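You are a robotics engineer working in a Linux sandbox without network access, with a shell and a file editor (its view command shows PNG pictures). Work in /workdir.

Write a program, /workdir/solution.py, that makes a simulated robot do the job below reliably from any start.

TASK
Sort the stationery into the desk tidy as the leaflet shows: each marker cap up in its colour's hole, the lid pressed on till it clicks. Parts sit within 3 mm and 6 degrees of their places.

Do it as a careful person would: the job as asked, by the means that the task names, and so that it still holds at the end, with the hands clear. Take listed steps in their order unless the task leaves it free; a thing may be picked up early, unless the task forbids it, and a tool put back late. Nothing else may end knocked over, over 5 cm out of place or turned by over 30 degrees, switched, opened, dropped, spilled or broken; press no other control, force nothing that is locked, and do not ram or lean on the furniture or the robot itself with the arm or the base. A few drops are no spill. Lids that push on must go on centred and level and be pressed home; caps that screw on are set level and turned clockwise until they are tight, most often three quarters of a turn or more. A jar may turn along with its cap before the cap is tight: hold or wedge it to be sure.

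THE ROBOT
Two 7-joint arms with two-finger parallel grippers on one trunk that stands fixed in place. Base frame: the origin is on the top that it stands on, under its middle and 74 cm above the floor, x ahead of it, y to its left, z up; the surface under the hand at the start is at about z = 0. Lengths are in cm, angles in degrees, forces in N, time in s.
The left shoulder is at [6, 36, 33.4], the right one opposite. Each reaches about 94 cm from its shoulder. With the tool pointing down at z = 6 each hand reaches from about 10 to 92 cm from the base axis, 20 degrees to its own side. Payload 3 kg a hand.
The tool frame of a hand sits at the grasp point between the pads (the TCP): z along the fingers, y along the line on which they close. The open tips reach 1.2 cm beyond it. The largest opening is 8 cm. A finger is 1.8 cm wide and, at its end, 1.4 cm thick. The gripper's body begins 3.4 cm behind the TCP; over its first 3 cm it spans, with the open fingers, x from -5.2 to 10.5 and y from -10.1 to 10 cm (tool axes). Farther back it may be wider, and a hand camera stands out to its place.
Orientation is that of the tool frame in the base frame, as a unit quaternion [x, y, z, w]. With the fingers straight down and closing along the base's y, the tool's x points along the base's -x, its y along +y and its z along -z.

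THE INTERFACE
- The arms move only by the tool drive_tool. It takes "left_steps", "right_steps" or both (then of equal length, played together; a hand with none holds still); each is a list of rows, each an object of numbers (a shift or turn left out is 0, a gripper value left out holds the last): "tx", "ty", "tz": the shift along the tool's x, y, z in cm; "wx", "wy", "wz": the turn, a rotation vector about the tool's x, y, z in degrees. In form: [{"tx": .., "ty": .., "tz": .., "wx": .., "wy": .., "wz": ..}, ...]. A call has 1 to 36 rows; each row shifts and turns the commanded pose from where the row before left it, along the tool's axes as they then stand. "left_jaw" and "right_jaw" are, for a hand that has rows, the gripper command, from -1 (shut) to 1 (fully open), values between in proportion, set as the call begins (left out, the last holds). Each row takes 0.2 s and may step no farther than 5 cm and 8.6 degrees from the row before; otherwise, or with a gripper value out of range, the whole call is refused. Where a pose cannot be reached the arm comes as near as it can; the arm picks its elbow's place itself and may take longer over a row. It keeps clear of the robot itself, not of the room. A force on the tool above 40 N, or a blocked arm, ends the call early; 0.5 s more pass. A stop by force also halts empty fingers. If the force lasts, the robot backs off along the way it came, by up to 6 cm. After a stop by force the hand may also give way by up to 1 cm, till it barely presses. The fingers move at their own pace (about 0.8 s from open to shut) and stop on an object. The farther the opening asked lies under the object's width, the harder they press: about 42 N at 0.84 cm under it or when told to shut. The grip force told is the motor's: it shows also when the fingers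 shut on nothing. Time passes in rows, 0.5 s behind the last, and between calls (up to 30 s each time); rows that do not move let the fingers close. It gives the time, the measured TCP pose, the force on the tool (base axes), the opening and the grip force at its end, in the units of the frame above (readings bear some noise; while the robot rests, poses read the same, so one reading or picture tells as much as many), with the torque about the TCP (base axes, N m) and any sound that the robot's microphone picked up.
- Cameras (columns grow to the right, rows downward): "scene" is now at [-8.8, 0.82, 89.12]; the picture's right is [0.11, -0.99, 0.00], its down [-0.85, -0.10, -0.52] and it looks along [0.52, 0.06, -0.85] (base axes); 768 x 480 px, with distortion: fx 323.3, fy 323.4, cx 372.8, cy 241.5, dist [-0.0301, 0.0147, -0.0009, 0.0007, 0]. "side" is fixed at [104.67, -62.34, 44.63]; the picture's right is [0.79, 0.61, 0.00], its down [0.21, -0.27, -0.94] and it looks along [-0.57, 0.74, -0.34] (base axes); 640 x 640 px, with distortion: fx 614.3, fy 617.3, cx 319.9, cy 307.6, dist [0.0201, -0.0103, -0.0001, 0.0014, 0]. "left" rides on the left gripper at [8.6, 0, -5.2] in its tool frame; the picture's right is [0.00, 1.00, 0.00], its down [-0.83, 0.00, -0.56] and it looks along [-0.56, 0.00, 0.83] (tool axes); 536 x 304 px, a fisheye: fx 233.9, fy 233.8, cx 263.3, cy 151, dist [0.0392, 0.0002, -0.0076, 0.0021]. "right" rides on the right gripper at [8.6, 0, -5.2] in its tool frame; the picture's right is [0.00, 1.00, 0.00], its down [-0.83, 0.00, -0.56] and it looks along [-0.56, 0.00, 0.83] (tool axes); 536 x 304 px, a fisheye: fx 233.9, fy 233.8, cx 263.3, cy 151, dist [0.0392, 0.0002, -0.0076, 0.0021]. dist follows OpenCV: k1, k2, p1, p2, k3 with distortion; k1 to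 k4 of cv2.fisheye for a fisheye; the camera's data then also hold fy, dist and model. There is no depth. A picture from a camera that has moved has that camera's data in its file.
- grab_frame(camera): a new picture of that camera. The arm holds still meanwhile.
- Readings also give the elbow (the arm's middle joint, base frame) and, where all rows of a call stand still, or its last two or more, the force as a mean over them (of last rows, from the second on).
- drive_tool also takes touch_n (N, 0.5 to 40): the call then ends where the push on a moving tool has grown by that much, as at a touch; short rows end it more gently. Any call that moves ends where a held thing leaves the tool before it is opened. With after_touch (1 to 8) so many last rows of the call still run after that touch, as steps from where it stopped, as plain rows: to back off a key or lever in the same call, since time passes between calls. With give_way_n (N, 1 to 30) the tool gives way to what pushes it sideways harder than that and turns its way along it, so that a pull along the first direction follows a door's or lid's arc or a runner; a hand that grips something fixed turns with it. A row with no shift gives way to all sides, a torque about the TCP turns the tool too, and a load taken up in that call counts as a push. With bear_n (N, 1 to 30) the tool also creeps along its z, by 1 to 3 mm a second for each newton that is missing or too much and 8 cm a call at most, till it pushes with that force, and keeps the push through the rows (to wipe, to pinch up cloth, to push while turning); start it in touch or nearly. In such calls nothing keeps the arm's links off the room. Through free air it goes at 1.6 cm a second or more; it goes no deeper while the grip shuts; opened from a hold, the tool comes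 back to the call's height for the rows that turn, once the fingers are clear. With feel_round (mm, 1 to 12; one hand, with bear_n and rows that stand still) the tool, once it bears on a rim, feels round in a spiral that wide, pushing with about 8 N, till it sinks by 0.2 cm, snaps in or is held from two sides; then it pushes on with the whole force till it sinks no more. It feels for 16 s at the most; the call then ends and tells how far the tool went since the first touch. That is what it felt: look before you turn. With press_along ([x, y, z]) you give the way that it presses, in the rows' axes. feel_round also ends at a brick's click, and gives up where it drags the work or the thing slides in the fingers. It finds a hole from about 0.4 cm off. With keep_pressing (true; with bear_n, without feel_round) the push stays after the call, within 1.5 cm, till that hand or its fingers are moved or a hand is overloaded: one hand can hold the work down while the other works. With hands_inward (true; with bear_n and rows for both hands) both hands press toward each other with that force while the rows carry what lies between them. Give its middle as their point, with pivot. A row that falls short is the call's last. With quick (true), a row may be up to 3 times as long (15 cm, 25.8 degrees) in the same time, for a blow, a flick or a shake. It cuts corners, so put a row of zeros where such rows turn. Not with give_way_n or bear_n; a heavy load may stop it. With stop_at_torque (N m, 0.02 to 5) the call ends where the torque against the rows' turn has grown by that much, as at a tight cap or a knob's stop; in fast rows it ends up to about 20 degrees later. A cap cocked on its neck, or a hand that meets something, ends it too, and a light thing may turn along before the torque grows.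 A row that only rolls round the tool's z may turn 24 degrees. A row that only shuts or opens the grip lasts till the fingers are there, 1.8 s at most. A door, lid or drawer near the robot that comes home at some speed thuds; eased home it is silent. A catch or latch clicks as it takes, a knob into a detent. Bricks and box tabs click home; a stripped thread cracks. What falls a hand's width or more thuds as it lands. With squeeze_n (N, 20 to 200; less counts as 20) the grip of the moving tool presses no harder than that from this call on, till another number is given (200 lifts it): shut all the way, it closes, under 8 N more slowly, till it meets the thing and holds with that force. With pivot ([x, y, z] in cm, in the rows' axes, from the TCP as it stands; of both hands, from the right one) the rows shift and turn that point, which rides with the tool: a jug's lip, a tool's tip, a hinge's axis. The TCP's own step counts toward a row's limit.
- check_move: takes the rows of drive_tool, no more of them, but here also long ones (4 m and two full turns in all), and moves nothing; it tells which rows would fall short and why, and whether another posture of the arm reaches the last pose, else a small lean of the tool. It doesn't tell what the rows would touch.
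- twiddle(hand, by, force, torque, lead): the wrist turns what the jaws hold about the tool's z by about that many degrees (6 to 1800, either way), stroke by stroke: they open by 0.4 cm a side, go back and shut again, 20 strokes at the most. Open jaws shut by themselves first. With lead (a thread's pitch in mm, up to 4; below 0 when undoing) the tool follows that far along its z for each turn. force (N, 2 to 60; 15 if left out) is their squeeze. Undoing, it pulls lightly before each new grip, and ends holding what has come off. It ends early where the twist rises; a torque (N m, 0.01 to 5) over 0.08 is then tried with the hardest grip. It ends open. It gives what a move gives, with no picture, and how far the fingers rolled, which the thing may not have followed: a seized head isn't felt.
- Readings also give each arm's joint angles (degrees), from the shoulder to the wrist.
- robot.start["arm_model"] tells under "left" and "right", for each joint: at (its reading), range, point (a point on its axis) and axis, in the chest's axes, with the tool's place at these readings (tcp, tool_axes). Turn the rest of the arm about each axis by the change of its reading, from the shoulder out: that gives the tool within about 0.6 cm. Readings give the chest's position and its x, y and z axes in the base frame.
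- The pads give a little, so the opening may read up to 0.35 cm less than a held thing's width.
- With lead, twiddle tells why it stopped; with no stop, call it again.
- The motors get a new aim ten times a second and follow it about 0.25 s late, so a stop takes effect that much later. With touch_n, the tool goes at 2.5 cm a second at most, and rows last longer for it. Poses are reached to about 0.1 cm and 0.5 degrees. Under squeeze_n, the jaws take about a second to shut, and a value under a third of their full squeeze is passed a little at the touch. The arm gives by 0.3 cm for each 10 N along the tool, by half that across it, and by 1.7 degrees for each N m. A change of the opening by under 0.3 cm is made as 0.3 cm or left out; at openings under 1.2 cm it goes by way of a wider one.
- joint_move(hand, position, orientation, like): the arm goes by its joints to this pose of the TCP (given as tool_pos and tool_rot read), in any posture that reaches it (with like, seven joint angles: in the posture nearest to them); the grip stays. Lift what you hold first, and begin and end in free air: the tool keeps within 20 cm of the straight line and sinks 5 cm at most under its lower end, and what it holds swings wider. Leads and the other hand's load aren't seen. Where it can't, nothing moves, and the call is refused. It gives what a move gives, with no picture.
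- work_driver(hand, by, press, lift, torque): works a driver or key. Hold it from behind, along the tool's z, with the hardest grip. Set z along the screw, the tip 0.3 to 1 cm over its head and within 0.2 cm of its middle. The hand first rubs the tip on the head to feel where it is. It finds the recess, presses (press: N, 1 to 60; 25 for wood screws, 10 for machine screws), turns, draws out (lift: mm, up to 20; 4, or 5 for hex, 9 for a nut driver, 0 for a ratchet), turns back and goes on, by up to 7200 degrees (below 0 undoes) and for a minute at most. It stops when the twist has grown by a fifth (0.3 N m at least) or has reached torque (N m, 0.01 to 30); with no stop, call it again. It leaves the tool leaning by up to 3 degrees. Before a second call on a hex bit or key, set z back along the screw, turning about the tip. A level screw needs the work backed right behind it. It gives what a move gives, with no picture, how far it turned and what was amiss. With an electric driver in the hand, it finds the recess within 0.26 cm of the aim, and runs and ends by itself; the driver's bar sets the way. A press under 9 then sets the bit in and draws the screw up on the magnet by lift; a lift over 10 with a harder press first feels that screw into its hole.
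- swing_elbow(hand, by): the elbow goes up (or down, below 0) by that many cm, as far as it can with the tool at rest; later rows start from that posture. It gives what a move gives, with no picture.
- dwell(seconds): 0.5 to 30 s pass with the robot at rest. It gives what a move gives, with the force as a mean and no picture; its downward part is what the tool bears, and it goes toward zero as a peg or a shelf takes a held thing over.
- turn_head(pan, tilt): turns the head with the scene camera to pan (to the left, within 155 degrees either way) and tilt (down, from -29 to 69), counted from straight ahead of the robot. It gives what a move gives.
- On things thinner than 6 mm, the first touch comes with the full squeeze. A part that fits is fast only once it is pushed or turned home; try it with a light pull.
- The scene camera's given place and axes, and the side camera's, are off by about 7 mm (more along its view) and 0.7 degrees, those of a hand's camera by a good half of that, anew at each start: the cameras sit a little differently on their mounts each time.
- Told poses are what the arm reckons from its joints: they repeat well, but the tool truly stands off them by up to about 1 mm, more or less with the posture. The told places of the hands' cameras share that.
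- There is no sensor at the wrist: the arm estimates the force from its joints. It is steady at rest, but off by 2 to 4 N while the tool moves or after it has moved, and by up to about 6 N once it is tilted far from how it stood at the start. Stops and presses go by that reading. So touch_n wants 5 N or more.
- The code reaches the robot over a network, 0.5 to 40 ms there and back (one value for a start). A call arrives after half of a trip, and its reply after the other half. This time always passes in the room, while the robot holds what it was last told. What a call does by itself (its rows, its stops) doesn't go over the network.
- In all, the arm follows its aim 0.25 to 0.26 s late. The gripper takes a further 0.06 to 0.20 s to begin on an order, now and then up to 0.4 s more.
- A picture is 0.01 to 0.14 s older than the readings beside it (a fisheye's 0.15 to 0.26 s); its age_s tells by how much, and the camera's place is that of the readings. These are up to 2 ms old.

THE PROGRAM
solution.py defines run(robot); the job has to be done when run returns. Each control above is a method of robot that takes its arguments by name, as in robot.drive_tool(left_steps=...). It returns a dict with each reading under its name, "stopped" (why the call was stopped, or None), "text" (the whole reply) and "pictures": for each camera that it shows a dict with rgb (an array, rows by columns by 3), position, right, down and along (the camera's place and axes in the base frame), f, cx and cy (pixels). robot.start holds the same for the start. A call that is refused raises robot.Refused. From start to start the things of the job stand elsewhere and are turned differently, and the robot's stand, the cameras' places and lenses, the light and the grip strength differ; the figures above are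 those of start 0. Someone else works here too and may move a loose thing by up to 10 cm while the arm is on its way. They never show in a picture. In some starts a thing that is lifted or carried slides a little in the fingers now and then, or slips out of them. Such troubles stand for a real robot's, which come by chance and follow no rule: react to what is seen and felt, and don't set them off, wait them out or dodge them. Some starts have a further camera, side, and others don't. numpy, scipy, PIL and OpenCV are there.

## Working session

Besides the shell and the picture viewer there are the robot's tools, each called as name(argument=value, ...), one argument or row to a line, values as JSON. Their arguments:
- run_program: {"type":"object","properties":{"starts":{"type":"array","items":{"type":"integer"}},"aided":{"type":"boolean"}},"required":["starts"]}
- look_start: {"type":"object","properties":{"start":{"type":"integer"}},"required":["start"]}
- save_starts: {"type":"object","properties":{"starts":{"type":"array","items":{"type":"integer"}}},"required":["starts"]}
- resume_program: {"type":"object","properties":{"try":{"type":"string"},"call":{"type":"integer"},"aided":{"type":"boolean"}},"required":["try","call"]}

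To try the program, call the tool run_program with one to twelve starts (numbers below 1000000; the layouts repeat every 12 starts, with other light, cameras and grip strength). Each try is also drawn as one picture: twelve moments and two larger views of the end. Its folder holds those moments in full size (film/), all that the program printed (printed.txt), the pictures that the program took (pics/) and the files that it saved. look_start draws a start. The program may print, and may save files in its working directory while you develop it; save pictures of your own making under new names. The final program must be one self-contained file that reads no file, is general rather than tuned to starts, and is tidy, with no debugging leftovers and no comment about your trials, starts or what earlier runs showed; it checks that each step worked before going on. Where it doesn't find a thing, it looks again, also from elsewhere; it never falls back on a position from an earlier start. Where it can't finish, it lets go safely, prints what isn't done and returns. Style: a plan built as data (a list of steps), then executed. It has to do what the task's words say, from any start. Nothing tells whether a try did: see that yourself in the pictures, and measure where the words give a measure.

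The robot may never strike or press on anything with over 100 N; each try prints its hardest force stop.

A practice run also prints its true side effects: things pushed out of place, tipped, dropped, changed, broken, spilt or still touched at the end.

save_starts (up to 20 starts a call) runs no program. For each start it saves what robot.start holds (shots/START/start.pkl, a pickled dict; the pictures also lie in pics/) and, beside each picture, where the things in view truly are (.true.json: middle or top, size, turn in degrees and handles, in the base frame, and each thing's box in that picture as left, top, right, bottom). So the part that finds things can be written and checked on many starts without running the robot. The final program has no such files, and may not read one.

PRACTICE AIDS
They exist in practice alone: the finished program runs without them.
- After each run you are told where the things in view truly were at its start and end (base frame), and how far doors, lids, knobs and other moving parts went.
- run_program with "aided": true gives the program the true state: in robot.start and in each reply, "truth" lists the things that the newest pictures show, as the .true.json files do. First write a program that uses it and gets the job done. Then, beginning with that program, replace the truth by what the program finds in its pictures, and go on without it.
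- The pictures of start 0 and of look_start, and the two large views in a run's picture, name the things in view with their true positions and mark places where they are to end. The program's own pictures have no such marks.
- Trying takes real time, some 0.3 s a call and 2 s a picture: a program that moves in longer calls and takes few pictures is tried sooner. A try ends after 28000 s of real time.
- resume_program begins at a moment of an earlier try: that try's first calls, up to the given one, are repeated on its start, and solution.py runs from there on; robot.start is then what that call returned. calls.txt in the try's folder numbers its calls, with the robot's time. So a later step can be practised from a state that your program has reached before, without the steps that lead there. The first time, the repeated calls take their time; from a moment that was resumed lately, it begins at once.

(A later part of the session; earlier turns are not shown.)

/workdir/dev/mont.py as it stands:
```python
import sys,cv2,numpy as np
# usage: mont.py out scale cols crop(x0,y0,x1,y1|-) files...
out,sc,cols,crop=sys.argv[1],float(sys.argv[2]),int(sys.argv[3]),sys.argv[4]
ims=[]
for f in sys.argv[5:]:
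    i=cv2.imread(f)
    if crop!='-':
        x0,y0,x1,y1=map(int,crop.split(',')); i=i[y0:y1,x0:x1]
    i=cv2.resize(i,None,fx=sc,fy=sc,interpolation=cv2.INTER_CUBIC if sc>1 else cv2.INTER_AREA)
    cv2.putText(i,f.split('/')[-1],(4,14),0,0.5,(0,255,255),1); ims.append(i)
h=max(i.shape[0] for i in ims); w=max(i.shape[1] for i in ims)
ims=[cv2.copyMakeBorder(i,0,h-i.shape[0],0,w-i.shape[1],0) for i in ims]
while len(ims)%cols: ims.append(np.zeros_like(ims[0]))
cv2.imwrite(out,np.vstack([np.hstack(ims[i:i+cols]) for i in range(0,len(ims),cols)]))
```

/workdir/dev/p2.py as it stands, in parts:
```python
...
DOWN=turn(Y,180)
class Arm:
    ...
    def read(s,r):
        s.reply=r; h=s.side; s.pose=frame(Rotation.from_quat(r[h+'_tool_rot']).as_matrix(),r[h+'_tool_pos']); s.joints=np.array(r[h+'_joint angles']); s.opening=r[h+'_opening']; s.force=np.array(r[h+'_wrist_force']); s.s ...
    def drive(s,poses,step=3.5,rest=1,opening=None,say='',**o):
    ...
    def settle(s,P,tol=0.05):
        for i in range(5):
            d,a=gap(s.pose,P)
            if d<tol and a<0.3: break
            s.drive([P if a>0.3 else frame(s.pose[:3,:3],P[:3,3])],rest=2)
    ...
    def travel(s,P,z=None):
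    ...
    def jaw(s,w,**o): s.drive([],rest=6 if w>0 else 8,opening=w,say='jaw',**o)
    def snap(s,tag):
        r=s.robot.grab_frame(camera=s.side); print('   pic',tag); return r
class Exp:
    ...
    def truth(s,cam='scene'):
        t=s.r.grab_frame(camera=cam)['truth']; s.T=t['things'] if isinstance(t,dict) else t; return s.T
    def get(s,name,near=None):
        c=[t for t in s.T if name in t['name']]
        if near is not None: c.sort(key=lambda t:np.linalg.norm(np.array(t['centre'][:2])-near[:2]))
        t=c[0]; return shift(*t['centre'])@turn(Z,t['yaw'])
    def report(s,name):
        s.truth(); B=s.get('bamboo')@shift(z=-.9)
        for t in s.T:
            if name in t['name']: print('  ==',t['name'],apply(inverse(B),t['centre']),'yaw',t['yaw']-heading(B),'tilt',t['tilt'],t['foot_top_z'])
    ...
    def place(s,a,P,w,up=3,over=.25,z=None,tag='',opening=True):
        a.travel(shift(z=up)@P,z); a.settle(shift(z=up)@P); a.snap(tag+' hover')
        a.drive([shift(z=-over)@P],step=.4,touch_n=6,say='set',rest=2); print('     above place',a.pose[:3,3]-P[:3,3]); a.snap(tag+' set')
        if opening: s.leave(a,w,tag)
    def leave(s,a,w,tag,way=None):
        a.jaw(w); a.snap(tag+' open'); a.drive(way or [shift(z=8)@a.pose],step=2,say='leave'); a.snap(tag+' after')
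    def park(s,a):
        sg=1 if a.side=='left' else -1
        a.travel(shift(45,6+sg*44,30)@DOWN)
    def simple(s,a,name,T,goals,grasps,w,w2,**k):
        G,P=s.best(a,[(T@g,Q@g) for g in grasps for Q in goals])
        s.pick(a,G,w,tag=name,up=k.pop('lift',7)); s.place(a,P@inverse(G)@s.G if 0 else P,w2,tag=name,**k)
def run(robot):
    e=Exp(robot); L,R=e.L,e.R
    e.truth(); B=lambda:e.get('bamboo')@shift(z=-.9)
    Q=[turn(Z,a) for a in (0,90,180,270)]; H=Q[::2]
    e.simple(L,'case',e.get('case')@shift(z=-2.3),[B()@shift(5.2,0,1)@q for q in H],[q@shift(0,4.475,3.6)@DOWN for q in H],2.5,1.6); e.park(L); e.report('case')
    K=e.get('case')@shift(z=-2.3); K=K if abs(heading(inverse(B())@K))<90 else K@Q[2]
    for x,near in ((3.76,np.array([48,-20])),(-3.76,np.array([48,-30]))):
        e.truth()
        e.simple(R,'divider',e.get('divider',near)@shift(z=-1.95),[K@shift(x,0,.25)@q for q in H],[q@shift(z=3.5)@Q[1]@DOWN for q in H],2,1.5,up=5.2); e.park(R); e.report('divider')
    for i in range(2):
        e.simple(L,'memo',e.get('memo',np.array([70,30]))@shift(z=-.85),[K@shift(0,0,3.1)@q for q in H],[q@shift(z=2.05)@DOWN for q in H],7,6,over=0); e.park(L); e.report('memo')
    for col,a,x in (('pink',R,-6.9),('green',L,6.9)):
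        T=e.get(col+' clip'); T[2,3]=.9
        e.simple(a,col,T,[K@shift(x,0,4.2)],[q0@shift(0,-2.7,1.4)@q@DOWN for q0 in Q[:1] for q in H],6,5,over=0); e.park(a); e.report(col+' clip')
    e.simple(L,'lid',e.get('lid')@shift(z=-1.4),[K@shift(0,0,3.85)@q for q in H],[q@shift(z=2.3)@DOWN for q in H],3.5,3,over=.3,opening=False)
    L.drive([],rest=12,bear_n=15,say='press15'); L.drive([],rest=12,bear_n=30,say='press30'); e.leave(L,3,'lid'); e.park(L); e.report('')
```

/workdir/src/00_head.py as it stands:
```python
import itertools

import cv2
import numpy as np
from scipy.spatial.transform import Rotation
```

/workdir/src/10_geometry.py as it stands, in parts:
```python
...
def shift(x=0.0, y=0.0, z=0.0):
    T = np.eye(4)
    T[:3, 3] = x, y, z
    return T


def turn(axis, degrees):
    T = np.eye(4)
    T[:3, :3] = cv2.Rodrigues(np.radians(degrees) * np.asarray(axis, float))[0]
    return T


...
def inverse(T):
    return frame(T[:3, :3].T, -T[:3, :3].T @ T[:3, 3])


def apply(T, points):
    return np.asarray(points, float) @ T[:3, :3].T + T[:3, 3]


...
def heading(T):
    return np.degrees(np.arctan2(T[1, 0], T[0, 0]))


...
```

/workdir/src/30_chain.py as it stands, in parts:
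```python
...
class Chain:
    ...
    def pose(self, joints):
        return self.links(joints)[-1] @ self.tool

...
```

resume_program(
  try="runs/006_start3",
  call=192,
  aided=true,
)

```text
start 3: the program ran to its end; ended at 643 s after 254 calls; force stops 2, the hardest at 56 N; side effects: none; picture: runs/007_start3/film.png
truly, at the start (base frame, cm): bamboo base middle [46.5, 11.8, 1.8], turned 90.0 degrees; mesh pot middle [34.9, -19.2, 5.4], turned 107.0 degrees; marker grid middle [54.5, -13.7, 3.1], turned 170.0 degrees; red flipchart marker middle [62.8, -6.9, 1.7], turned 96.0 degrees; black flipchart marker middle [62.7, -0.7, 1.7], turned -94.0 degrees; green flipchart marker middle [62.6, 5.1, 1.7], turned 83.0 degrees; blue flipchart marker middle [62.6, 10.8, 1.7], turned 94.0 degrees; frosted case middle [46.0, 36.8, 3.2], turned -178.0 degrees; divider middle [48.0, -26.7, 3.4], turned 90.0 degrees; memo block middle [63.5, 18.8, 1.8], turned 81.0 degrees; divider middle [48.0, -22.7, 3.4], turned 90.0 degrees; memo block middle [64.5, 28.3, 1.8], turned 104.0 degrees; big pink clip middle [65.0, -16.2, 1.4], turned 160.0 degrees; big green clip middle [64.5, 39.8, 1.4], turned 25.0 degrees; frosted lid middle [46.0, 50.0, 2.3], turned 180.0 degrees; stationery board middle [52.5, 12.8, 0.5], turned 90.0 degrees
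truly, at the end (base frame, cm): bamboo base middle [46.5, 11.8, 1.8], turned 90.0 degrees; mesh pot middle [46.6, 0.0, 6.4], turned 90.0 degrees; marker grid middle [46.6, 0.1, 10.9], turned 90.0 degrees; red flipchart marker middle [48.4, -1.7, 9.1], turned 0.0 degrees; black flipchart marker middle [44.9, -1.8, 9.1], turned 0.0 degrees; green flipchart marker middle [48.5, 2.0, 9.1], turned -180.0 degrees; blue flipchart marker middle [44.9, 1.8, 9.1], turned -180.0 degrees; frosted case middle [64.0, 26.8, 4.9], turned 117.0 degrees; divider middle [65.7, 23.5, 5.0], turned -63.0 degrees; memo block middle [63.5, 18.8, 1.8], turned 81.0 degrees; divider middle [62.3, 30.2, 5.0], turned -63.0 degrees; memo block middle [61.3, 26.4, 1.8], turned 113.0 degrees; big pink clip middle [64.7, -16.7, 1.4], turned 160.0 degrees; big green clip middle [64.0, 40.2, 1.4], turned 25.0 degrees; frosted lid middle [46.7, 17.1, 4.1], turned 90.0 degrees; slotted block middle [48.0, -24.7, 1.7], turned 90.0 degrees
 5.7] open 3.46 0.1 t 612.1  
    | stops so far: 2, the hardest at 56 N
   pic lid at
jaw left pos [46.08 50.06  3.3 ] err [0.02 0.02 0.01] 0.0 F [-3.4  0.4  5.5] open 1.34 25.6 t 615.3  
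    | stops so far: 2, the hardest at 56 N
   pic lid shut
lift1 left pos [45.9  50.01  4.6 ] err [-0.1   0.01 -0.1 ] 0.26 F [-1.8  2.3  1.9] open 1.34 26.0 t 616.7  
    | stops so far: 2, the hardest at 56 N
   pic lid lifted1
lift left pos [46.   50.04 10.24] err [-0.    0.04  0.04] 0.34 F [-1.5 -0.1  0.6] open 1.34 25.3 t 618.2  
    | stops so far: 2, the hardest at 56 N
   pic lid lifted
   pic lid hover
set left pos [46.5  17.09  7.76] err [ 0.   -0.01  0.01] 0.32 F [-1.6  1.4  2.6] open 1.34 25.6 t 626.8  
    | stops so far: 2, the hardest at 56 N
     above place [ 0.   -0.01 -0.29]
   pic lid set
press15 left pos [46.53 17.11  5.09] err [ 0.03  0.02 -2.67] 0.23 F [-1.7  0.   4.8] open 1.34 25.2 t 629.7  
    | stops so far: 2, the hardest at 56 N
press30 left pos [46.55 17.08  5.08] err [ 0.02 -0.03 -0.01] 0.23 F [-8.1  6.  28.2] open 1.34 25.2 t 632.7  
    | stops so far: 2, the hardest at 56 N
jaw left pos [46.54 17.06  5.08] err [-0.01 -0.02  0.  ] 0.16 F [-0.9  1.4  2.1] open 3.05 0.1 t 635.2  
    | stops so far: 2, the hardest at 56 N
   pic lid open
leave left pos [46.52 17.08 12.14] err [-0.02  0.02 -0.94] 0.0 F [-3.2  1.1  1.2] open 3.05 0.1 t 636.9  
    | stops so far: 2, the hardest at 56 N
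   pic lid after
  == bamboo base [0.  0.  0.9] yaw 0.0 tilt 0 [0.9, 2.7]
  == mesh pot [-11.8  -0.1   5.5] yaw 0.0 tilt 0 [1.9, 10.9]
  == marker grid [-11.7  -0.1  10. ] yaw 0.0 tilt 0 [8.7, 13.1]
  == red flipchart marker [-13.5  -1.9   8.2] yaw -90.0 tilt 6 [2.2, 15.9]
  == black flipchart marker [-13.6   1.6   8.2] yaw -90.0 tilt 0 [2.3, 15.8]
  == green flipchart marker [-9.8 -2.   8.2] yaw -270.0 tilt 0 [2.3, 15.8]
  == blue flipchart marker [-10.    1.6   8.2] yaw -270.0 tilt 0 [2.3, 15.8]
  == frosted case [ 15.  -17.5   4. ] yaw 27.0 tilt 0 [2.6, 7.2]
  == divider [ 11.7 -19.2   4.1] yaw -153.0 tilt 0 [3.0, 6.9]
  == memo block [  7.  -17.    0.9] yaw -9.0 tilt 0 [0.9, 2.6]
  == divider [ 18.4 -15.8   4.1] yaw -153.0 tilt 0 [3.0, 6.9]
  == memo block [ 14.6 -14.8   0.9] yaw 23.0 tilt 0 [0.9, 2.6]
  == big pink clip [-28.5 -18.2   0.5] yaw 70.0 tilt 5 [0.3, 2.5]
  == big green clip [ 28.4 -17.5   0.5] yaw -65.0 tilt 5 [0.3, 2.5]
  == frosted lid [ 5.3 -0.2  3.2] yaw 0.0 tilt 0 [2.7, 5.6]
  == slotted block [-36.5  -1.5   0.8] yaw 0.0 tilt 0 [0.9, 2.5]
```

```bash
cd /workdir; grep -v "stops so far" runs/007_start3/printed.txt | grep -v "^   pic" | cut -c1-260 | head -90; ls runs/007_start3/pics | grep png | tr '\n' ' '
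```

```text
---- pick case
down left pos [45.94 41.29  4.54] err [0.1  0.02 0.04] 0.47 F [-1.1  0.7  2.1] open 2.5 0.0 t 290.0  
jaw left pos [45.94 41.28  4.56] err [ 0.   -0.01  0.02] 0.11 F [-0.9  1.5  2.5] open 0.29 25.9 t 292.9  
lift1 left pos [45.83 41.28  5.97] err [-0.01  0.01 -0.03] 0.17 F [-1.8  1.3 -1.1] open 0.29 26.2 t 294.3  
lift left pos [45.79 41.26 11.47] err [-0.05 -0.01 -0.03] 0.29 F [-2.1  0.5 -0.2] open 0.29 26.2 t 295.9  
set left pos [50.92 16.93  5.54] err [-0.05 -0.07  0.29] 0.23 F [-1.1  3.   4. ] open 0.29 25.7 t 307.5 STOP stopped in row 10 (left hand): the force on the tool changed by as much as was asked; the commanded pose now lies on the row's line, as far along as th
     above place [-0.05 -0.07  0.04]
jaw left pos [50.92 16.93  5.53] err [ 0.    0.   -0.01] 0.0 F [-1.3  3.1  3.7] open 1.61 0.1 t 309.5  
leave left pos [50.93 16.92 13.56] err [ 0.01 -0.01  0.03] 0.0 F [-0.5  2.   1.4] open 1.61 0.0 t 311.3  
  == frosted case [5.3 0.  3.3] yaw 0.0 tilt 0 [1.9, 6.5]
---- pick divider
down right pos [ 47.96 -22.72   4.96] err [-0.04 -0.02  0.01] 0.34 F [ 0.6 -0.5  0.1] open 2.02 0.0 t 326.2  
jaw right pos [ 47.96 -22.72   4.96] err [0. 0. 0.] 0.0 F [ 0.5 -0.5  0. ] open 0.19 26.0 t 329.2  
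lift1 right pos [ 47.97 -22.7    6.44] err [-0.03  0.   -0.01] 0.34 F [-0.8 -1.1 -1. ] open 0.19 26.8 t 330.6  
lift right pos [ 48.02 -22.69  11.97] err [0.02 0.01 0.02] 0.32 F [-1.3  0.4 -0.3] open 0.19 25.9 t 332.1  
posture off [  21.5   41.9   42.4   88.7  -30.9   61.3 -108.2] [  43.97   34.54   12.96   89.59   -8.73   56.86 -120.5 ] (np.float64(0.13379088160259953), np.float64(0.3969552168878957))
  now [  42.6   34.7   14.7   89.6   -9.9   57.  -119.5] 1.599999999999966
set right pos [46.52 20.82  5.85] err [ 0.02 -0.04  0.45] 0.5 F [ 0.5 -0.3 -0.3] open 0.19 26.3 t 352.3 STOP stopped in row 15 (right hand): the force on the tool changed by as much as was asked; the commanded pose now lies on the row's line, as far along as t
     above place [ 0.02 -0.04  0.2 ]
jaw right pos [46.52 20.82  5.85] err [0. 0. 0.] 0.0 F [ 0.5 -0.2 -0.8] open 1.49 0.1 t 354.2  
leave right pos [46.55 20.81 13.87] err [ 0.03 -0.01  0.02] 0.0 F [-0.2 -0.6 -1.4] open 1.49 0.0 t 356.0  
  == divider [-38.5  -1.5   2.5] yaw 0.0 tilt 0 [1.4, 5.3]
  == divider [ 9.  -0.1  3.4] yaw -180.0 tilt 0 [2.3, 6.2]
---- pick divider
down right pos [ 48.03 -26.7    4.95] err [0.03 0.   0.  ] 0.2 F [ 0.7  0.3 -0.2] open 1.97 0.1 t 380.5  
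jaw right pos [ 48.03 -26.7    4.95] err [0. 0. 0.] 0.0 F [ 0.8  0.1 -0.2] open 0.19 26.3 t 383.5  
lift1 right pos [ 48.02 -26.7    6.4 ] err [ 0.02  0.   -0.05] 0.38 F [-1.1 -1.1 -1.1] open 0.19 26.3 t 385.1  
lift right pos [ 47.96 -26.72  11.98] err [-0.04 -0.02  0.03] 0.16 F [-0.4 -0.4 -0.6] open 0.19 26.3 t 386.6  
set right pos [46.51 13.39  7.61] err [0.01 0.05 2.21] 0.28 F [ 0.4 -0.6 -0.8] open 0.19 26.2 t 403.2 STOP stopped in row 11 (right hand): the force on the tool changed by as much as was asked; the commanded pose now lies on the row's line, as far along as the
     above place [0.01 0.05 1.96]
jaw right pos [46.51 13.39  7.61] err [0. 0. 0.] 0.11 F [ 0.4 -0.5 -1.2] open 1.49 0.1 t 405.3  
leave right pos [46.49 13.29 15.59] err [-0.02 -0.1  -0.02] 0.11 F [ 0.  -0.4 -1.2] open 1.49 0.1 t 407.1  
  == divider [ 1.5 -0.1  3.4] yaw -180.0 tilt 0 [2.3, 6.2]
  == divider [ 9.  -0.1  3.4] yaw -180.0 tilt 0 [2.3, 6.2]
---- pick memo
down left pos [64.47 28.25  3.82] err [-0.03 -0.05  0.82] 0.17 F [-2.1  1.3  3.4] open 7.01 0.3 t 429.5 STOP stopped in row 5 (left hand): the force on the tool changed by as much as was asked; the commanded pose now lies on the row's line, as far along as the
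jaw left pos [64.49 28.34  3.82] err [0.02 0.09 0.  ] 0.16 F [-2.  -0.8  3. ] open 0.0 21.8 t 434.1  
lift1 left pos [64.54 28.27  4.5 ] err [ 0.04 -0.03  0.  ] 0.03 F [0.1 0.8 0.6] open 0.0 21.4 t 435.3  
lift left pos [64.45 28.26  9.97] err [-0.05 -0.04 -0.03] 0.03 F [-0.2  0.8  0.1] open 0.0 22.5 t 436.8  
set left pos [46.51 17.09  7.04] err [ 0.01 -0.01 -0.01] 0.36 F [-2.6  2.2  3.3] open 0.0 21.9 t 446.6  
     above place [ 0.01 -0.01 -0.01]
jaw left pos [46.5  17.09  7.04] err [-0.01  0.    0.  ] 0.0 F [-2.8  2.   3.2] open 5.81 0.0 t 449.0  
leave left pos [46.5  17.11 15.01] err [ 0.    0.02 -0.03] 0.0 F [-2.   1.5 -0.2] open 5.81 0.0 t 450.6  
  == memo block [  7.  -17.    0.9] yaw -9.0 tilt 0 [0.9, 2.6]
  == memo block [ 16.5 -18.1   0.9] yaw 14.0 tilt 0 [0.9, 2.6]
---- pick memo
 left pos [64.61 28.23  7.71] err [ 0.01 -0.07  2.71] 0.23 F [-1.4 -0.6  3.8] open 6.14 0.0 t 475.3 STOP stopped in row 3 (left hand): the force on the tool passed its limit at 40 N (the readings are from after the stop); the commanded pose is now the measured
down left pos [64.65 28.19  7.23] err [ 0.05 -0.11  4.23] 0.12 F [-1.6  1.9  5. ] open 5.83 0.1 t 476.5 STOP stopped in row 3 (left hand): the force on the tool changed by as much as was asked; the commanded pose now lies on the row's line, as far along as the
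jaw left pos [64.64 28.19  7.2 ] err [-0.01  0.   -0.03] 0.11 F [-1.2  2.2  3.9] open 0.0 21.9 t 480.6  
lift1 left pos [64.58 28.36  4.53] err [-0.02  0.06  0.03] 0.17 F [-1.3  2.   2.4] open 0.0 21.3 t 482.6  
lift left pos [64.62 28.28  9.98] err [ 0.02 -0.02 -0.02] 0.17 F [-0.1  1.1  2.9] open 0.0 21.6 t 484.2  
set left pos [46.5  17.14  7.04] err [ 0.    0.04 -0.01] 0.3 F [-2.1  1.2  2.2] open 0.0 22.1 t 497.4  
     above place [ 0.    0.04 -0.01]
jaw left pos [46.5  17.14  7.04] err [0. 0. 0.] 0.0 F [-2.   1.2  2.3] open 6.02 0.1 t 499.8  
leave left pos [46.48 17.11 15.03] err [-0.02 -0.03 -0.01] 0.51 F [-2.3  1.4  1.4] open 6.02 0.1 t 501.3  
  == memo block [  7.  -17.    0.9] yaw -9.0 tilt 0 [0.9, 2.6]
  == memo block [ 16.5 -18.1   0.9] yaw 14.0 tilt 0 [0.9, 2.6]
---- pick pink
down right pos [ 65.97 -13.66   2.71] err [0.05 0.1  0.41] 0.27 F [-0.6 -0.9  2.1] open 6.05 0.4 t 526.7 STOP stopped in row 5 (right hand): the force on the tool changed by as much as was asked; the commanded pose now lies on the row's line, as far along as t
jaw right pos [ 66.16 -13.3    3.49] err [0.19 0.36 0.78] 0.71 F [ 1.7  3.9 12.4] open 0.24 23.1 t 533.1  
lift1 right pos [ 66.01 -13.7    3.69] err [ 0.09  0.06 -0.11] 0.3 F [ 3.3  7.5 10.9] open 0.0 33.2 t 534.8  
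lift right pos [ 65.71 -14.18   8.61] err [-0.21 -0.42 -0.69] 0.74 F [ 0.4  0.2 -0.5] open 0.0 33.4 t 536.4  
set right pos [49.24 10.22 10.4 ] err [0.04 0.02 2.9 ] 0.48 F [-0.1 -1.5  0.7] open 0.0 33.6 t 545.8 STOP stopped in row 2 (right hand): the force on the tool changed by as much as was asked; the commanded pose now lies on the row's line, as far along as the t
     above place [0.04 0.02 2.9 ]
jaw right pos [49.15 10.22 10.45] err [-0.09  0.    0.05] 0.41 F [-0.5 -1.2  0.2] open 5.04 0.1 t 548.0  
leave right pos [49.12 10.2  18.46] err [-0.03 -0.02  0.01] 0.11 F [ 0.9 -0.7 -1.5] open 5.04 0.1 t 549.8  
  == big pink clip [-28.5 -18.2   0.5] yaw 70.0 tilt 5 [0.3, 2.5]
---- pick green
 left pos [66.54 37.44  6.88] err [0.9  0.09 2.58] 2.01 F [-1.5 -0.9  1.7] open 6.02 0.2 t 565.5 STOP stopped in row 3 (left hand): the force on the tool passed its limit at 56 N (the readings are from after the stop); the commanded pose is now the measured on
down left pos [66.29 37.57  3.47] err [0.65 0.22 1.17] 1.86 F [-0.8  0.5  3.2] open 6.02 0.1 t 568.3 STOP stopped in row 11 (left hand): the force on the tool changed by as much as was asked; the commanded pose now lies on the row's line, as far along as the t
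jaw left pos [66.36 37.57  3.71] err [0.07 0.   0.24] 0.0 F [-1.8  1.1  7.8] open 0.0 4.3 t 572.5  
lift1 left pos [65.63 37.38  3.71] err [-0.01  0.03 -0.09] 0.39 F [1.6 0.5 5.2] open 0.0 4.2 t 573.6  
lift left pos [65.58 37.33  9.17] err [-0.06 -0.02 -0.13] 0.52 F [-2.4  0.3  2.6] open 0.0 3.8 t 575.2  
set left pos [49.29 23.96  7.62] err [ 0.09 -0.04  0.12] 0.36 F [-1.6  0.6  4.4] open 0.0 4.3 t 589.0  
     above place [ 0.09 -0.04  0.12]
jaw left pos [49.29 23.97  7.62] err [0.   0.01 0.  ] 0.0 F [-1.5  0.6  4.5] open 4.92 0.1 t 591.4  
leave left pos [49.14 23.99 15.59] err [-0.15  0.02 -0.03] 0.0 F [-1.2  0.   2.3] open 4.92 0.0 t 593.0  
  == big green clip [ 28.5 -17.5   0.5] yaw -65.0 tilt 5 [0.3, 2.5]
---- pick lid
down left pos [46.06 50.04  3.29] err [0.06 0.04 0.09] 0.41 F [-2.4  0.5  5.7] open 3.46 0.1 t 612.1  
jaw left pos [46.08 50.06  3.3 ] err [0.02 0.02 0.01] 0.0 F [-3.4  0.4  5.5] open 1.34 25.6 t 615.3  
lift1 left pos [45.9  50.01  4.6 ] err [-0.1   0.01 -0.1 ] 0.26 F [-1.8  2.3  1.9] open 1.34 26.0 t 616.7  
lift left pos [46.   50.04 10.24] err [-0.    0.04  0.04] 0.34 F [-1.5 -0.1  0.6] open 1.34 25.3 t 618.2  
set left pos [46.5  17.09  7.76] err [ 0.   -0.01  0.01] 0.32 F [-1.6  1.4  2.6] open 1.34 25.6 t 626.8  
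     above place [ 0.   -0.01 -0.29]
press15 left pos [46.53 17.11  5.09] err [ 0.03  0.02 -2.67] 0.23 F [-1.7  0.   4.8] open 1.34 25.2 t 629.7  
press30 left pos [46.55 17.08  5.08] err [ 0.02 -0.03 -0.01] 0.23 F [-8.1  6.  28.2] open 1.34 25.2 t 632.7  
jaw left pos [46.54 17.06  5.08] err [-0.01 -0.02  0.  ] 0.16 F [-0.9  1.4  2.1] open 3.05 0.1 t 635.2  
leave left pos [46.52 17.08 12.14] err [-0.02  0.02 -0.94] 0.0 F [-3.2  1.1  1.2] open 3.05 0.1 t 636.9  
  == bamboo base [0.  0.  0.9] yaw 0.0 tilt 0 [0.9, 2.7]
223_left.png 224_scene.png 231_left.png 234_left.png 237_left.png 239_left.png 241_left.png 246_left.png 248_left.png 251_left.png 253_left.png 256_scene.png 257_scene.png 261_right.png 264_right.png 266_right.png 268_right.png 270_right.png 279_right.png 281_right.png 283_right.png 285_right.png 290_scene.png 291_scene.png 300_right.png 303_right.png 305_right.png 307_right.png 310_right.png 316_right.png 318_right.png 320_right.png 323_right.png 327_scene.png 332_left.png 335_left.png 337_left.png 339_left.png 341_left.png 347_left.png 349_left.png 351_left.png 353_left.png 356_scene.png 365_left.png 368_left.png 371_left.png 373_left.png 375_left.png 383_left.png 385_left.png 387_left.png 389_left.png 393_scene.png 402_right.png 405_right.png 407_right.png 410_right.png 412_right.png 417_right.png 419_right.png 421_right.png 423_right.png 426_scene.png 430_left.png 433_left.png 435_left.png 437_left.png 439_left.png 448_left.png 450_left.png 452_left.png 454_left.png 457_scene.png 465_left.png 468_left.png 470_left.png 472_left.png 474_left.png 477_left.png 479_left.png 484_left.png 486_left.png 489_scene.png 
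```

View /workdir/runs/007_start3/film.png

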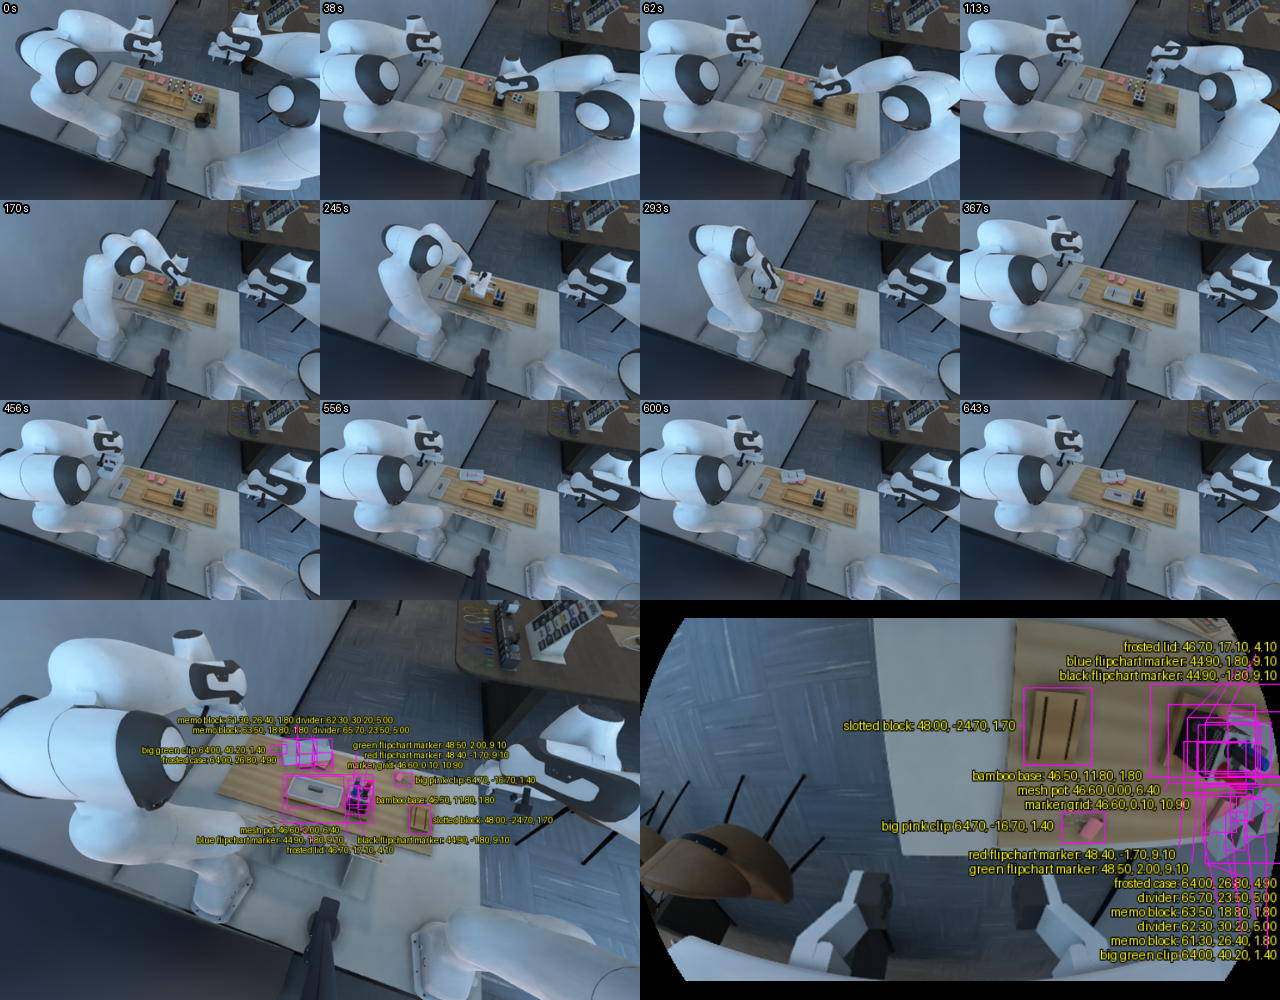

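```bash
cd /workdir; grep -n " 4[012][0-9]\.[0-9] s" runs/007_start3/calls.txt | tr '\n' ';'
python - <<'E'
s=open('/workdir/dev/p2.py').read()
a=s.index("def run(robot)")
s=s[:a]+'''def run(robot):
    e=Exp(robot); L,R=e.L,e.R
    e.truth(); B=lambda:e.get('bamboo')@shift(z=-.9)
    Q=[turn(Z,a) for a in (0,90,180,270)]; H=Q[::2]
    K=e.get('case')@shift(z=-2.3); K=K if abs(heading(inverse(B())@K))<90 else K@Q[2]
    for i in range(2):
        e.simple(L,'memo',e.get('memo',np.array([70,30]))@shift(z=-.85),[K@shift(0,0,3.3)@q for q in H],[q@shift(z=2.05)@Q[1]@DOWN for q in H],7,6,over=0); e.park(L); e.report('memo')
    a=R; T=e.get('pink clip'); T[2,3]=.9
    g=shift(0,0,.5)@Q[1]@DOWN
    g=shift(0,0,.6)@DOWN
    G=T@g
    a.drive([],opening=8); a.travel(shift(z=7)@G); a.settle(shift(z=7)@G); a.snap('pre'); a.drive([shift(z=2)@G]); a.settle(shift(z=2)@G); a.drive([G],step=.3,touch_n=6,say='down'); a.drive([shift(z=.08)@a.pose],say='up'); a.snap('at'); a.jaw(0,squeeze_n=20); a.snap('shut')
    h=a.pose[2,3]-.9
    a.drive([shift(z=7)@G],step=1.5,say='lift'); a.snap('lifted'); e.report('pink')
    g=shift(0,0,h)@DOWN
    P=K@shift(-6.9,0,4.7)@g; print(P)
    if apply(inverse(K),apply(P,[8,0,0]))[0]<-6.9: print('camera on pot side!')
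    else:
        e.place(a,P,8,over=0,tag='pink'); e.park(a); e.report('pink')
    a=L; T=e.get('green clip'); T[2,3]=.9
    e.simple(a,'green',T,[K@shift(6.9,0,4.2)],[shift(0,-2.7,1.5)@Q[1]@q@DOWN for q in H],6,5,over=0); e.park(a); e.report('green clip')
    for a in (L,R):
        for yaw in (0,):
            a.travel(K@shift(0,0,16)@turn(Z,-90)@shift(0,0,0)@DOWN@turn(Y,25)); a.snap('top'); e.park(a)
    e.simple(L,'lid',e.get('lid')@shift(z=-1.4),[K@shift(0,0,3.85)@q for q in H],[q@shift(z=2.3)@DOWN for q in H],3.5,3,over=.3,opening=False)
    L.drive([],rest=12,bear_n=10,say='press10'); L.drive([],rest=12,bear_n=20,say='press20'); L.drive([],rest=12,bear_n=30,say='press30'); print(L.reply['text']); print(L.reply.keys()); e.leave(L,3,'lid'); e.park(L); e.report('')
'''
s=s.replace("g=shift(0,0,.6)@DOWN","g=shift(0,0,.6)@Q[2]@DOWN").replace("g=shift(0,0,h)@DOWN","g=shift(0,0,h)@Q[2]@DOWN")
open('/workdir/dev/p3.py','w').write(s)
E
cat src/00_head.py src/10_geometry.py src/30_chain.py dev/model.py dev/p3.py > solution.py; python -c "import solution"
```

```text
279:279 400.4 s drive_tool;280:280 400.5 s grab_frame;281:281 403.2 s drive_tool;282:282 403.2 s grab_frame;283:283 405.3 s drive_tool;284:284 405.4 s grab_frame;285:285 407.1 s drive_tool;286:286 407.1 s grab_frame;287:287 414.9 s drive_tool;288:288 416.7 s drive_tool;289:289 417.8 s drive_tool;290:290 417.8 s grab_frame;291:291 419.4 s drive_tool;292:292 423.5 s drive_tool;293:293 425.7 s drive_tool;294:294 426.8 s drive_tool;295:295 426.8 s grab_frame;296:296 428.0 s drive_tool;297:297 429.5 s drive_tool;298:298 429.5 s grab_frame;
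```

resume_program(
  try="runs/007_start3",
  call=290,
  aided=true,
)

```text
start 3: the program ran to its end; ended at 691 s after 190 calls; force stops 0; side effects: none; picture: runs/008_start3/film.png
truly, at the start (base frame, cm): bamboo base middle [46.5, 11.8, 1.8], turned 90.0 degrees; mesh pot middle [34.9, -19.2, 5.4], turned 107.0 degrees; marker grid middle [54.5, -13.7, 3.1], turned 170.0 degrees; red flipchart marker middle [62.8, -6.9, 1.7], turned 96.0 degrees; black flipchart marker middle [62.7, -0.7, 1.7], turned -94.0 degrees; green flipchart marker middle [62.6, 5.1, 1.7], turned 83.0 degrees; blue flipchart marker middle [62.6, 10.8, 1.7], turned 94.0 degrees; frosted case middle [46.0, 36.8, 3.2], turned -178.0 degrees; divider middle [48.0, -26.7, 3.4], turned 90.0 degrees; memo block middle [63.5, 18.8, 1.8], turned 81.0 degrees; divider middle [48.0, -22.7, 3.4], turned 90.0 degrees; memo block middle [64.5, 28.3, 1.8], turned 104.0 degrees; big pink clip middle [65.0, -16.2, 1.4], turned 160.0 degrees; big green clip middle [64.5, 39.8, 1.4], turned 25.0 degrees; frosted lid middle [46.0, 50.0, 2.3], turned 180.0 degrees; stationery board middle [52.5, 12.8, 0.5], turned 90.0 degrees
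truly, at the end (base frame, cm): bamboo base middle [46.5, 11.8, 1.8], turned 90.0 degrees; mesh pot middle [46.6, 0.0, 6.4], turned 90.0 degrees; marker grid middle [46.6, 0.0, 10.9], turned 90.0 degrees; red flipchart marker middle [48.4, -1.7, 9.1], turned 0.0 degrees; black flipchart marker middle [44.9, -1.8, 9.1], turned 0.0 degrees; green flipchart marker middle [48.5, 1.9, 9.1], turned -180.0 degrees; blue flipchart marker middle [44.9, 1.9, 9.1], turned -180.0 degrees; frosted case middle [46.6, 17.0, 4.2], turned 90.0 degrees; divider middle [46.6, 13.3, 4.3], turned -90.0 degrees; memo block middle [46.5, 17.1, 4.9], turned 90.0 degrees; divider middle [46.6, 20.8, 4.3], turned -90.0 degrees; memo block middle [46.8, 17.1, 3.2], turned 90.0 degrees; big pink clip middle [46.6, 10.1, 2.8], turned 90.0 degrees; big green clip middle [46.6, 23.9, 2.8], turned 90.0 degrees; frosted lid middle [46.6, 17.0, 7.1], turned 90.0 degrees; slotted block middle [48.0, -24.7, 1.7], turned 90.0 degrees

left_wrist_torque: [0.05, 0.16, 0.21]
left_opening: 1.34
left_gripper_force: 25.5
left_joint angles: [14.3, 13.7, 9.5, 146.9, -7.0, 19.6, -59.9]
left_elbow: [20.61, 30.88, 62.19]
right_tool_pos: [44.98, -37.98, 29.98]
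right_tool_rot: [-0.002, 1.0, 0.003, 0.0]
right_wrist_force: [-0.1, 0.5, -0.6]
right_mean force: [-0.24, 0.36, -0.44]
right_wrist_torque: [-0.03, 0.08, 0.02]
right_opening: 7.99
right_gripper_force: 0.1
right_joint angles: [-1.2, -25.4, -1.7, 149.7, -0.6, 55.7, -2.6]
right_elbow: [-0.08, -36.1, 65.48]
left joints allow a turn about the tool's z of: [190.0, -230.0]
chest position: [-0.0, 0.01, 33.41]
chest axes: [[1.0, 0.0, 0.0004], [0.0, 1.0, 0.0001], [-0.0004, -0.0001, 1.0]]
head pan, tilt: [18.0, 58.3]
dict_keys(['stopped', 'text', 'time', 'left_tool_pos', 'left_tool_rot', 'left_wrist_force', 'left_mean force', 'left_wrist_torque', 'left_opening', 'left_gripper_force', 'left_joint angles', 'left_elbow', 'right_tool_pos', 'right_tool_rot', 'right_wrist_force', 'right_mean force', 'right_wrist_torque', 'right_opening', 'right_gripper_force', 'right_joint angles', 'right_elbow', "left joints allow a turn about the tool's z of", 'chest position', 'chest axes', 'head pan, tilt', 'truth', 'pictures'])
jaw left pos [46.6  17.01  8.09] err [0.   0.   0.02] 0.11 F [-0.4 -0.4  1.4] open 3.05 0.1 t 684.1  
   pic lid open
leave left pos [46.55 17.09 15.1 ] err [-0.05  0.08 -0.99] 0.0 F [-1.8  0.6  1.3] open 3.05 0.0 t 685.7  
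   pic lid after
  == bamboo base [0.  0.  0.9] yaw 0.0 tilt 0 [0.9, 2.7]
  == mesh pot [-11.8  -0.1   5.5] yaw 0.0 tilt 0 [1.9, 10.9]
  == marker grid [-11.8  -0.1  10. ] yaw 0.0 tilt 0 [8.7, 13.1]
  == red flipchart marker [-13.5  -1.9   8.2] yaw -90.0 tilt 7 [2.2, 15.9]
  == black flipchart marker [-13.6   1.6   8.2] yaw -90.0 tilt 0 [2.3, 15.8]
  == green flipchart marker [-9.9 -2.   8.2] yaw -270.0 tilt 0 [2.3, 15.8]
  == blue flipchart marker [-9.9  1.6  8.2] yaw -270.0 tilt 0 [2.3, 15.8]
  == frosted case [ 5.2 -0.1  3.3] yaw 0.0 tilt 0 [1.9, 6.5]
  == divider [ 1.5 -0.1  3.4] yaw -180.0 tilt 0 [2.3, 6.2]
  == memo block [5.3 0.  4. ] yaw 0.0 tilt 0 [4.0, 5.7]
  == divider [ 9.  -0.1  3.4] yaw -180.0 tilt 0 [2.3, 6.2]
  == memo block [ 5.3 -0.3  2.3] yaw 0.0 tilt 0 [2.3, 4.0]
  == big pink clip [-1.7 -0.1  1.9] yaw 0.0 tilt 5 [1.7, 3.9]
  == big green clip [12.1 -0.1  1.9] yaw 0.0 tilt 5 [1.7, 3.9]
  == frosted lid [ 5.2 -0.1  6.2] yaw 0.0 tilt 0 [5.7, 8.6]
  == slotted block [-36.5  -1.5   0.8] yaw 0.0 tilt 0 [0.9, 2.5]
```

```bash
cd /workdir; grep -v "stops so far" runs/008_start3/printed.txt | grep -v "^   pic" | cut -c1-260 | head -75; ls runs/008_start3/pics | grep png | tr '\n' ' '
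```

```text
---- pick memo
down left pos [64.41 28.23  3.05] err [-0.09 -0.07  0.05] 0.27 F [-1.1  0.8  3.9] open 7.01 0.0 t 433.6  
jaw left pos [64.41 28.23  3.05] err [0. 0. 0.] 0.0 F [-0.8  0.9  4.1] open 5.04 24.8 t 436.6  
lift1 left pos [64.53 28.31  4.45] err [ 0.03  0.01 -0.05] 0.27 F [-2.   1.1 -0.4] open 5.04 25.2 t 437.9  
lift left pos [64.43 28.28 10.07] err [-0.07 -0.02  0.07] 0.29 F [-2.2  1.5  1.1] open 5.04 25.3 t 439.5  
set left pos [46.64 17.12  7.43] err [0.04 0.02 0.18] 0.41 F [-0.1  1.   3.7] open 5.04 24.7 t 452.6 STOP stopped in row 9 (left hand): the force on the tool changed by as much as was asked; the commanded pose now lies on the row's line, as far along as the to
     above place [0.04 0.02 0.18]
jaw left pos [46.64 17.13  7.44] err [0.   0.01 0.01] 0.11 F [-0.2  1.7  2.5] open 6.02 0.0 t 455.0  
leave left pos [46.6  17.15 15.38] err [-0.04  0.02 -0.06] 0.0 F [-1.5  2.3  0.2] open 6.02 0.1 t 456.8  
  == memo block [  7.  -17.    0.9] yaw -9.0 tilt 0 [0.9, 2.6]
  == memo block [ 5.3 -0.3  2.3] yaw 0.0 tilt 0 [2.3, 4.0]
---- pick memo
down left pos [63.57 18.78  2.93] err [ 0.07 -0.02 -0.07] 0.31 F [-2.3  0.9  1.2] open 7.03 0.0 t 473.1  
jaw left pos [63.57 18.78  2.94] err [0.   0.   0.01] 0.0 F [-2.6  0.8  1.4] open 5.04 24.9 t 476.0  
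lift1 left pos [63.43 18.82  4.56] err [-0.07  0.02  0.06] 0.31 F [-0.7  2.2  0.2] open 5.04 25.2 t 477.6  
lift left pos [63.5  18.77  9.95] err [ 0.   -0.03 -0.05] 0.38 F [-1.5  1.   1.9] open 5.04 25.2 t 479.2  
set left pos [46.61 17.09  7.44] err [ 0.01 -0.01  0.19] 0.23 F [-0.8  1.1  2.8] open 5.04 24.9 t 486.8 STOP stopped in row 10 (left hand): the force on the tool changed by as much as was asked; the commanded pose now lies on the row's line, as far along as th
     above place [ 0.01 -0.01  0.19]
jaw left pos [46.61 17.1   7.44] err [0.   0.01 0.  ] 0.11 F [-0.8  1.1  3. ] open 6.02 0.0 t 488.8  
leave left pos [46.55 17.13 15.43] err [-0.06  0.03 -0.01] 0.0 F [-1.6  2.8  0.4] open 6.02 0.1 t 490.3  
  == memo block [5.4 0.  4. ] yaw 0.0 tilt 0 [4.0, 5.7]
  == memo block [ 5.3 -0.3  2.3] yaw 0.0 tilt 0 [2.3, 4.0]
down right pos [ 65.02 -16.38   2.12] err [ 0.02 -0.08  0.62] 0.18 F [-0.3 -1.3  0.5] open 7.97 0.0 t 516.5 STOP stopped in row 7 (right hand): the force on the tool changed by as much as was asked; the commanded pose now lies on the row's line, as far along a
up right pos [ 65.03 -16.39   2.21] err [ 0.01 -0.01  0.01] 0.11 F [-0.5 -1.3 -0.1] open 7.97 0.0 t 517.4  
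jaw right pos [ 65.02 -16.34   2.21] err [-0.01  0.05  0.  ] 0.51 F [ 0.1  0.  -0.5] open 7.01 20.8 t 520.2  
lift right pos [ 64.96 -16.37   8.52] err [-0.04 -0.07  0.02] 0.24 F [-0.7 -0.4 -0.4] open 7.01 20.9 t 522.0  
  == big pink clip [-28.2 -18.4   6.8] yaw 70.0 tilt 5 [6.6, 8.8]
[[ 0.    1.   -0.   46.6 ]
 [ 1.   -0.   -0.   10.2 ]
 [-0.    0.   -1.    7.91]
 [ 0.    0.    0.    1.  ]]
set right pos [46.56 10.13  7.97] err [-0.04 -0.07  0.06] 0.18 F [-0.7  0.6 -1.1] open 7.01 21.3 t 548.6  
     above place [-0.04 -0.07  0.06]
jaw right pos [46.58 10.15  7.86] err [ 0.02  0.02 -0.11] 0.0 F [0.1 0.2 0.2] open 7.99 0.0 t 550.5  
leave right pos [46.61 10.16 15.92] err [0.03 0.01 0.06] 0.0 F [-0.3 -0.8 -0.4] open 7.99 0.1 t 552.1  
posture off [-45.4 -33.2  40.4 148.4  24.2  60.6 -22.4] [ -2.74 -25.47  -0.2  149.68  -0.1   55.79  -2.86] (np.float64(0.1319090595827303), np.float64(0.16205682887045575))
  now [ -2.7 -25.5  -0.2 149.8  -0.2  55.6  -2.8] 1.8999999999999773
  == big pink clip [-1.6 -0.1  1.9] yaw 0.0 tilt 5 [1.7, 3.9]
---- pick green
down left pos [65.6  37.3   2.41] err [-0.04 -0.05  0.01] 0.24 F [-1.9  0.7  4.4] open 6.02 0.1 t 584.4  
jaw left pos [65.65 37.32  2.43] err [0.05 0.02 0.02] 0.42 F [-1.   0.7  2.3] open 4.03 24.7 t 587.4  
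lift1 left pos [65.66 37.41  3.87] err [ 0.02  0.06 -0.03] 0.36 F [-1.9 -0.1 -0.2] open 4.03 25.0 t 588.8  
lift left pos [65.55 37.37  9.43] err [-0.09  0.02  0.03] 0.28 F [-2.7  0.8  3.2] open 4.03 25.5 t 590.4  
set left pos [49.32 23.97  7.72] err [ 0.02 -0.03  0.12] 0.23 F [-2.1 -0.1  3.3] open 4.03 24.9 t 604.1 STOP stopped in row 9 (left hand): the force on the tool changed by as much as was asked; the commanded pose now lies on the row's line, as far along as the
     above place [ 0.02 -0.03  0.12]
jaw left pos [49.32 23.97  7.73] err [0.   0.   0.01] 0.0 F [-2.9  0.6  2.4] open 5.04 0.1 t 606.1  
leave left pos [49.32 24.04 15.71] err [ 0.    0.07 -0.02] 0.0 F [-0.6  3.1  0.4] open 5.04 0.1 t 607.8  
  == big green clip [12.1  0.   1.9] yaw 0.0 tilt 5 [1.7, 3.9]
---- pick lid
posture off [  0.9 -20.3 -19.6 144.   -8.   55.4 -13.2] [-14.19 -19.29  -4.96 144.19  -2.    55.06 -17.72] (np.float64(0.08306623862918411), np.float64(0.2806902870644446))
  now [-13.8 -19.4  -5.4 144.3  -2.   55.  -17.9] 1.2000000000000455
down left pos [45.95 50.07  3.28] err [-0.05  0.07  0.08] 0.23 F [-1.  -0.4  3.5] open 3.55 0.1 t 652.4 STOP stopped in row 5 (left hand): the force on the tool changed by as much as was asked; the commanded pose now lies on the row's line, as far along as the
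jaw left pos [45.96 50.06  3.29] err [ 0.01 -0.01  0.01] 0.11 F [-0.6  1.3  0.8] open 1.34 25.5 t 655.5  
lift1 left pos [45.97 50.02  4.67] err [-0.03  0.02 -0.03] 0.26 F [-0.9  0.2  0.3] open 1.34 25.1 t 656.9  
lift left pos [46.06 50.   10.21] err [0.06 0.   0.01] 0.5 F [-2.   0.1  1. ] open 1.34 25.1 t 658.5  
set left pos [46.58 17.05  8.22] err [-0.02 -0.05  0.47] 0.23 F [-1.4  1.1  2.7] open 1.34 25.1 t 672.4 STOP stopped in row 10 (left hand): the force on the tool changed by as much as was asked; the commanded pose now lies on the row's line, as far along as th
     above place [-0.02 -0.05  0.17]
press10 left pos [46.6  17.07  8.21] err [ 0.02  0.02 -0.01] 0.0 F [-2.  -0.3  7.9] open 1.34 25.3 t 675.4  
press20 left pos [46.59 17.03  8.08] err [-0.01 -0.04 -0.13] 0.16 F [-5.3  3.5 18.9] open 1.34 25.5 t 678.4  
    | heard: snap
press30 left pos [46.6  17.01  8.07] err [ 0.01 -0.02 -0.01] 0.2 F [-7.8  2.6 28.9] open 1.34 25.5 t 681.3  
time: 681.3
left_tool_pos: [46.6, 17.01, 8.07]
left_tool_rot: [0.708, 0.706, 0.001, 0.0]
left_wrist_force: [-7.8, 2.6, 28.9]
left_mean force: [-8.52, 4.53, 29.04]
left_wrist_torque: [0.05, 0.16, 0.21]
left_opening: 1.34
left_gripper_force: 25.5
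left_joint angles: [14.3, 13.7, 9.5, 146.9, -7.0, 19.6, -59.9]
left_elbow: [20.61, 30.88, 62.19]
right_tool_pos: [44.98, -37.98, 29.98]
right_tool_rot: [-0.002, 1.0, 0.003, 0.0]
right_wrist_force: [-0.1, 0.5, -0.6]
right_mean force: [-0.24, 0.36, -0.44]
330_scene.png 331_scene.png 340_left.png 343_left.png 345_left.png 347_left.png 349_left.png 358_left.png 360_left.png 362_left.png 364_left.png 367_scene.png 372_left.png 375_left.png 377_left.png 379_left.png 381_left.png 385_left.png 388_left.png 390_left.png 392_left.png 395_scene.png 404_right.png 412_right.png 414_right.png 417_right.png 418_scene.png 428_right.png 430_right.png 433_right.png 435_right.png 440_scene.png 449_left.png 452_left.png 454_left.png 456_left.png 458_left.png 467_left.png 469_left.png 471_left.png 473_left.png 476_scene.png 479_left.png 484_right.png 497_left.png 500_left.png 502_left.png 504_left.png 506_left.png 514_left.png 516_left.png 522_left.png 524_left.png 527_scene.png 
```

```bash
cd /workdir; P=runs/006_start3/pics; python dev/mont.py /tmp/a.png 1.25 3 - $P/076_right.png $P/081_right.png $P/088_right.png $P/091_right.png $P/095_right.png $P/121_right.png $P/124_right.png $P/126_right.png $P/128_right.png $P/153_left.png $P/187_left.png $P/194_left.png
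```

```text
(no output)
```

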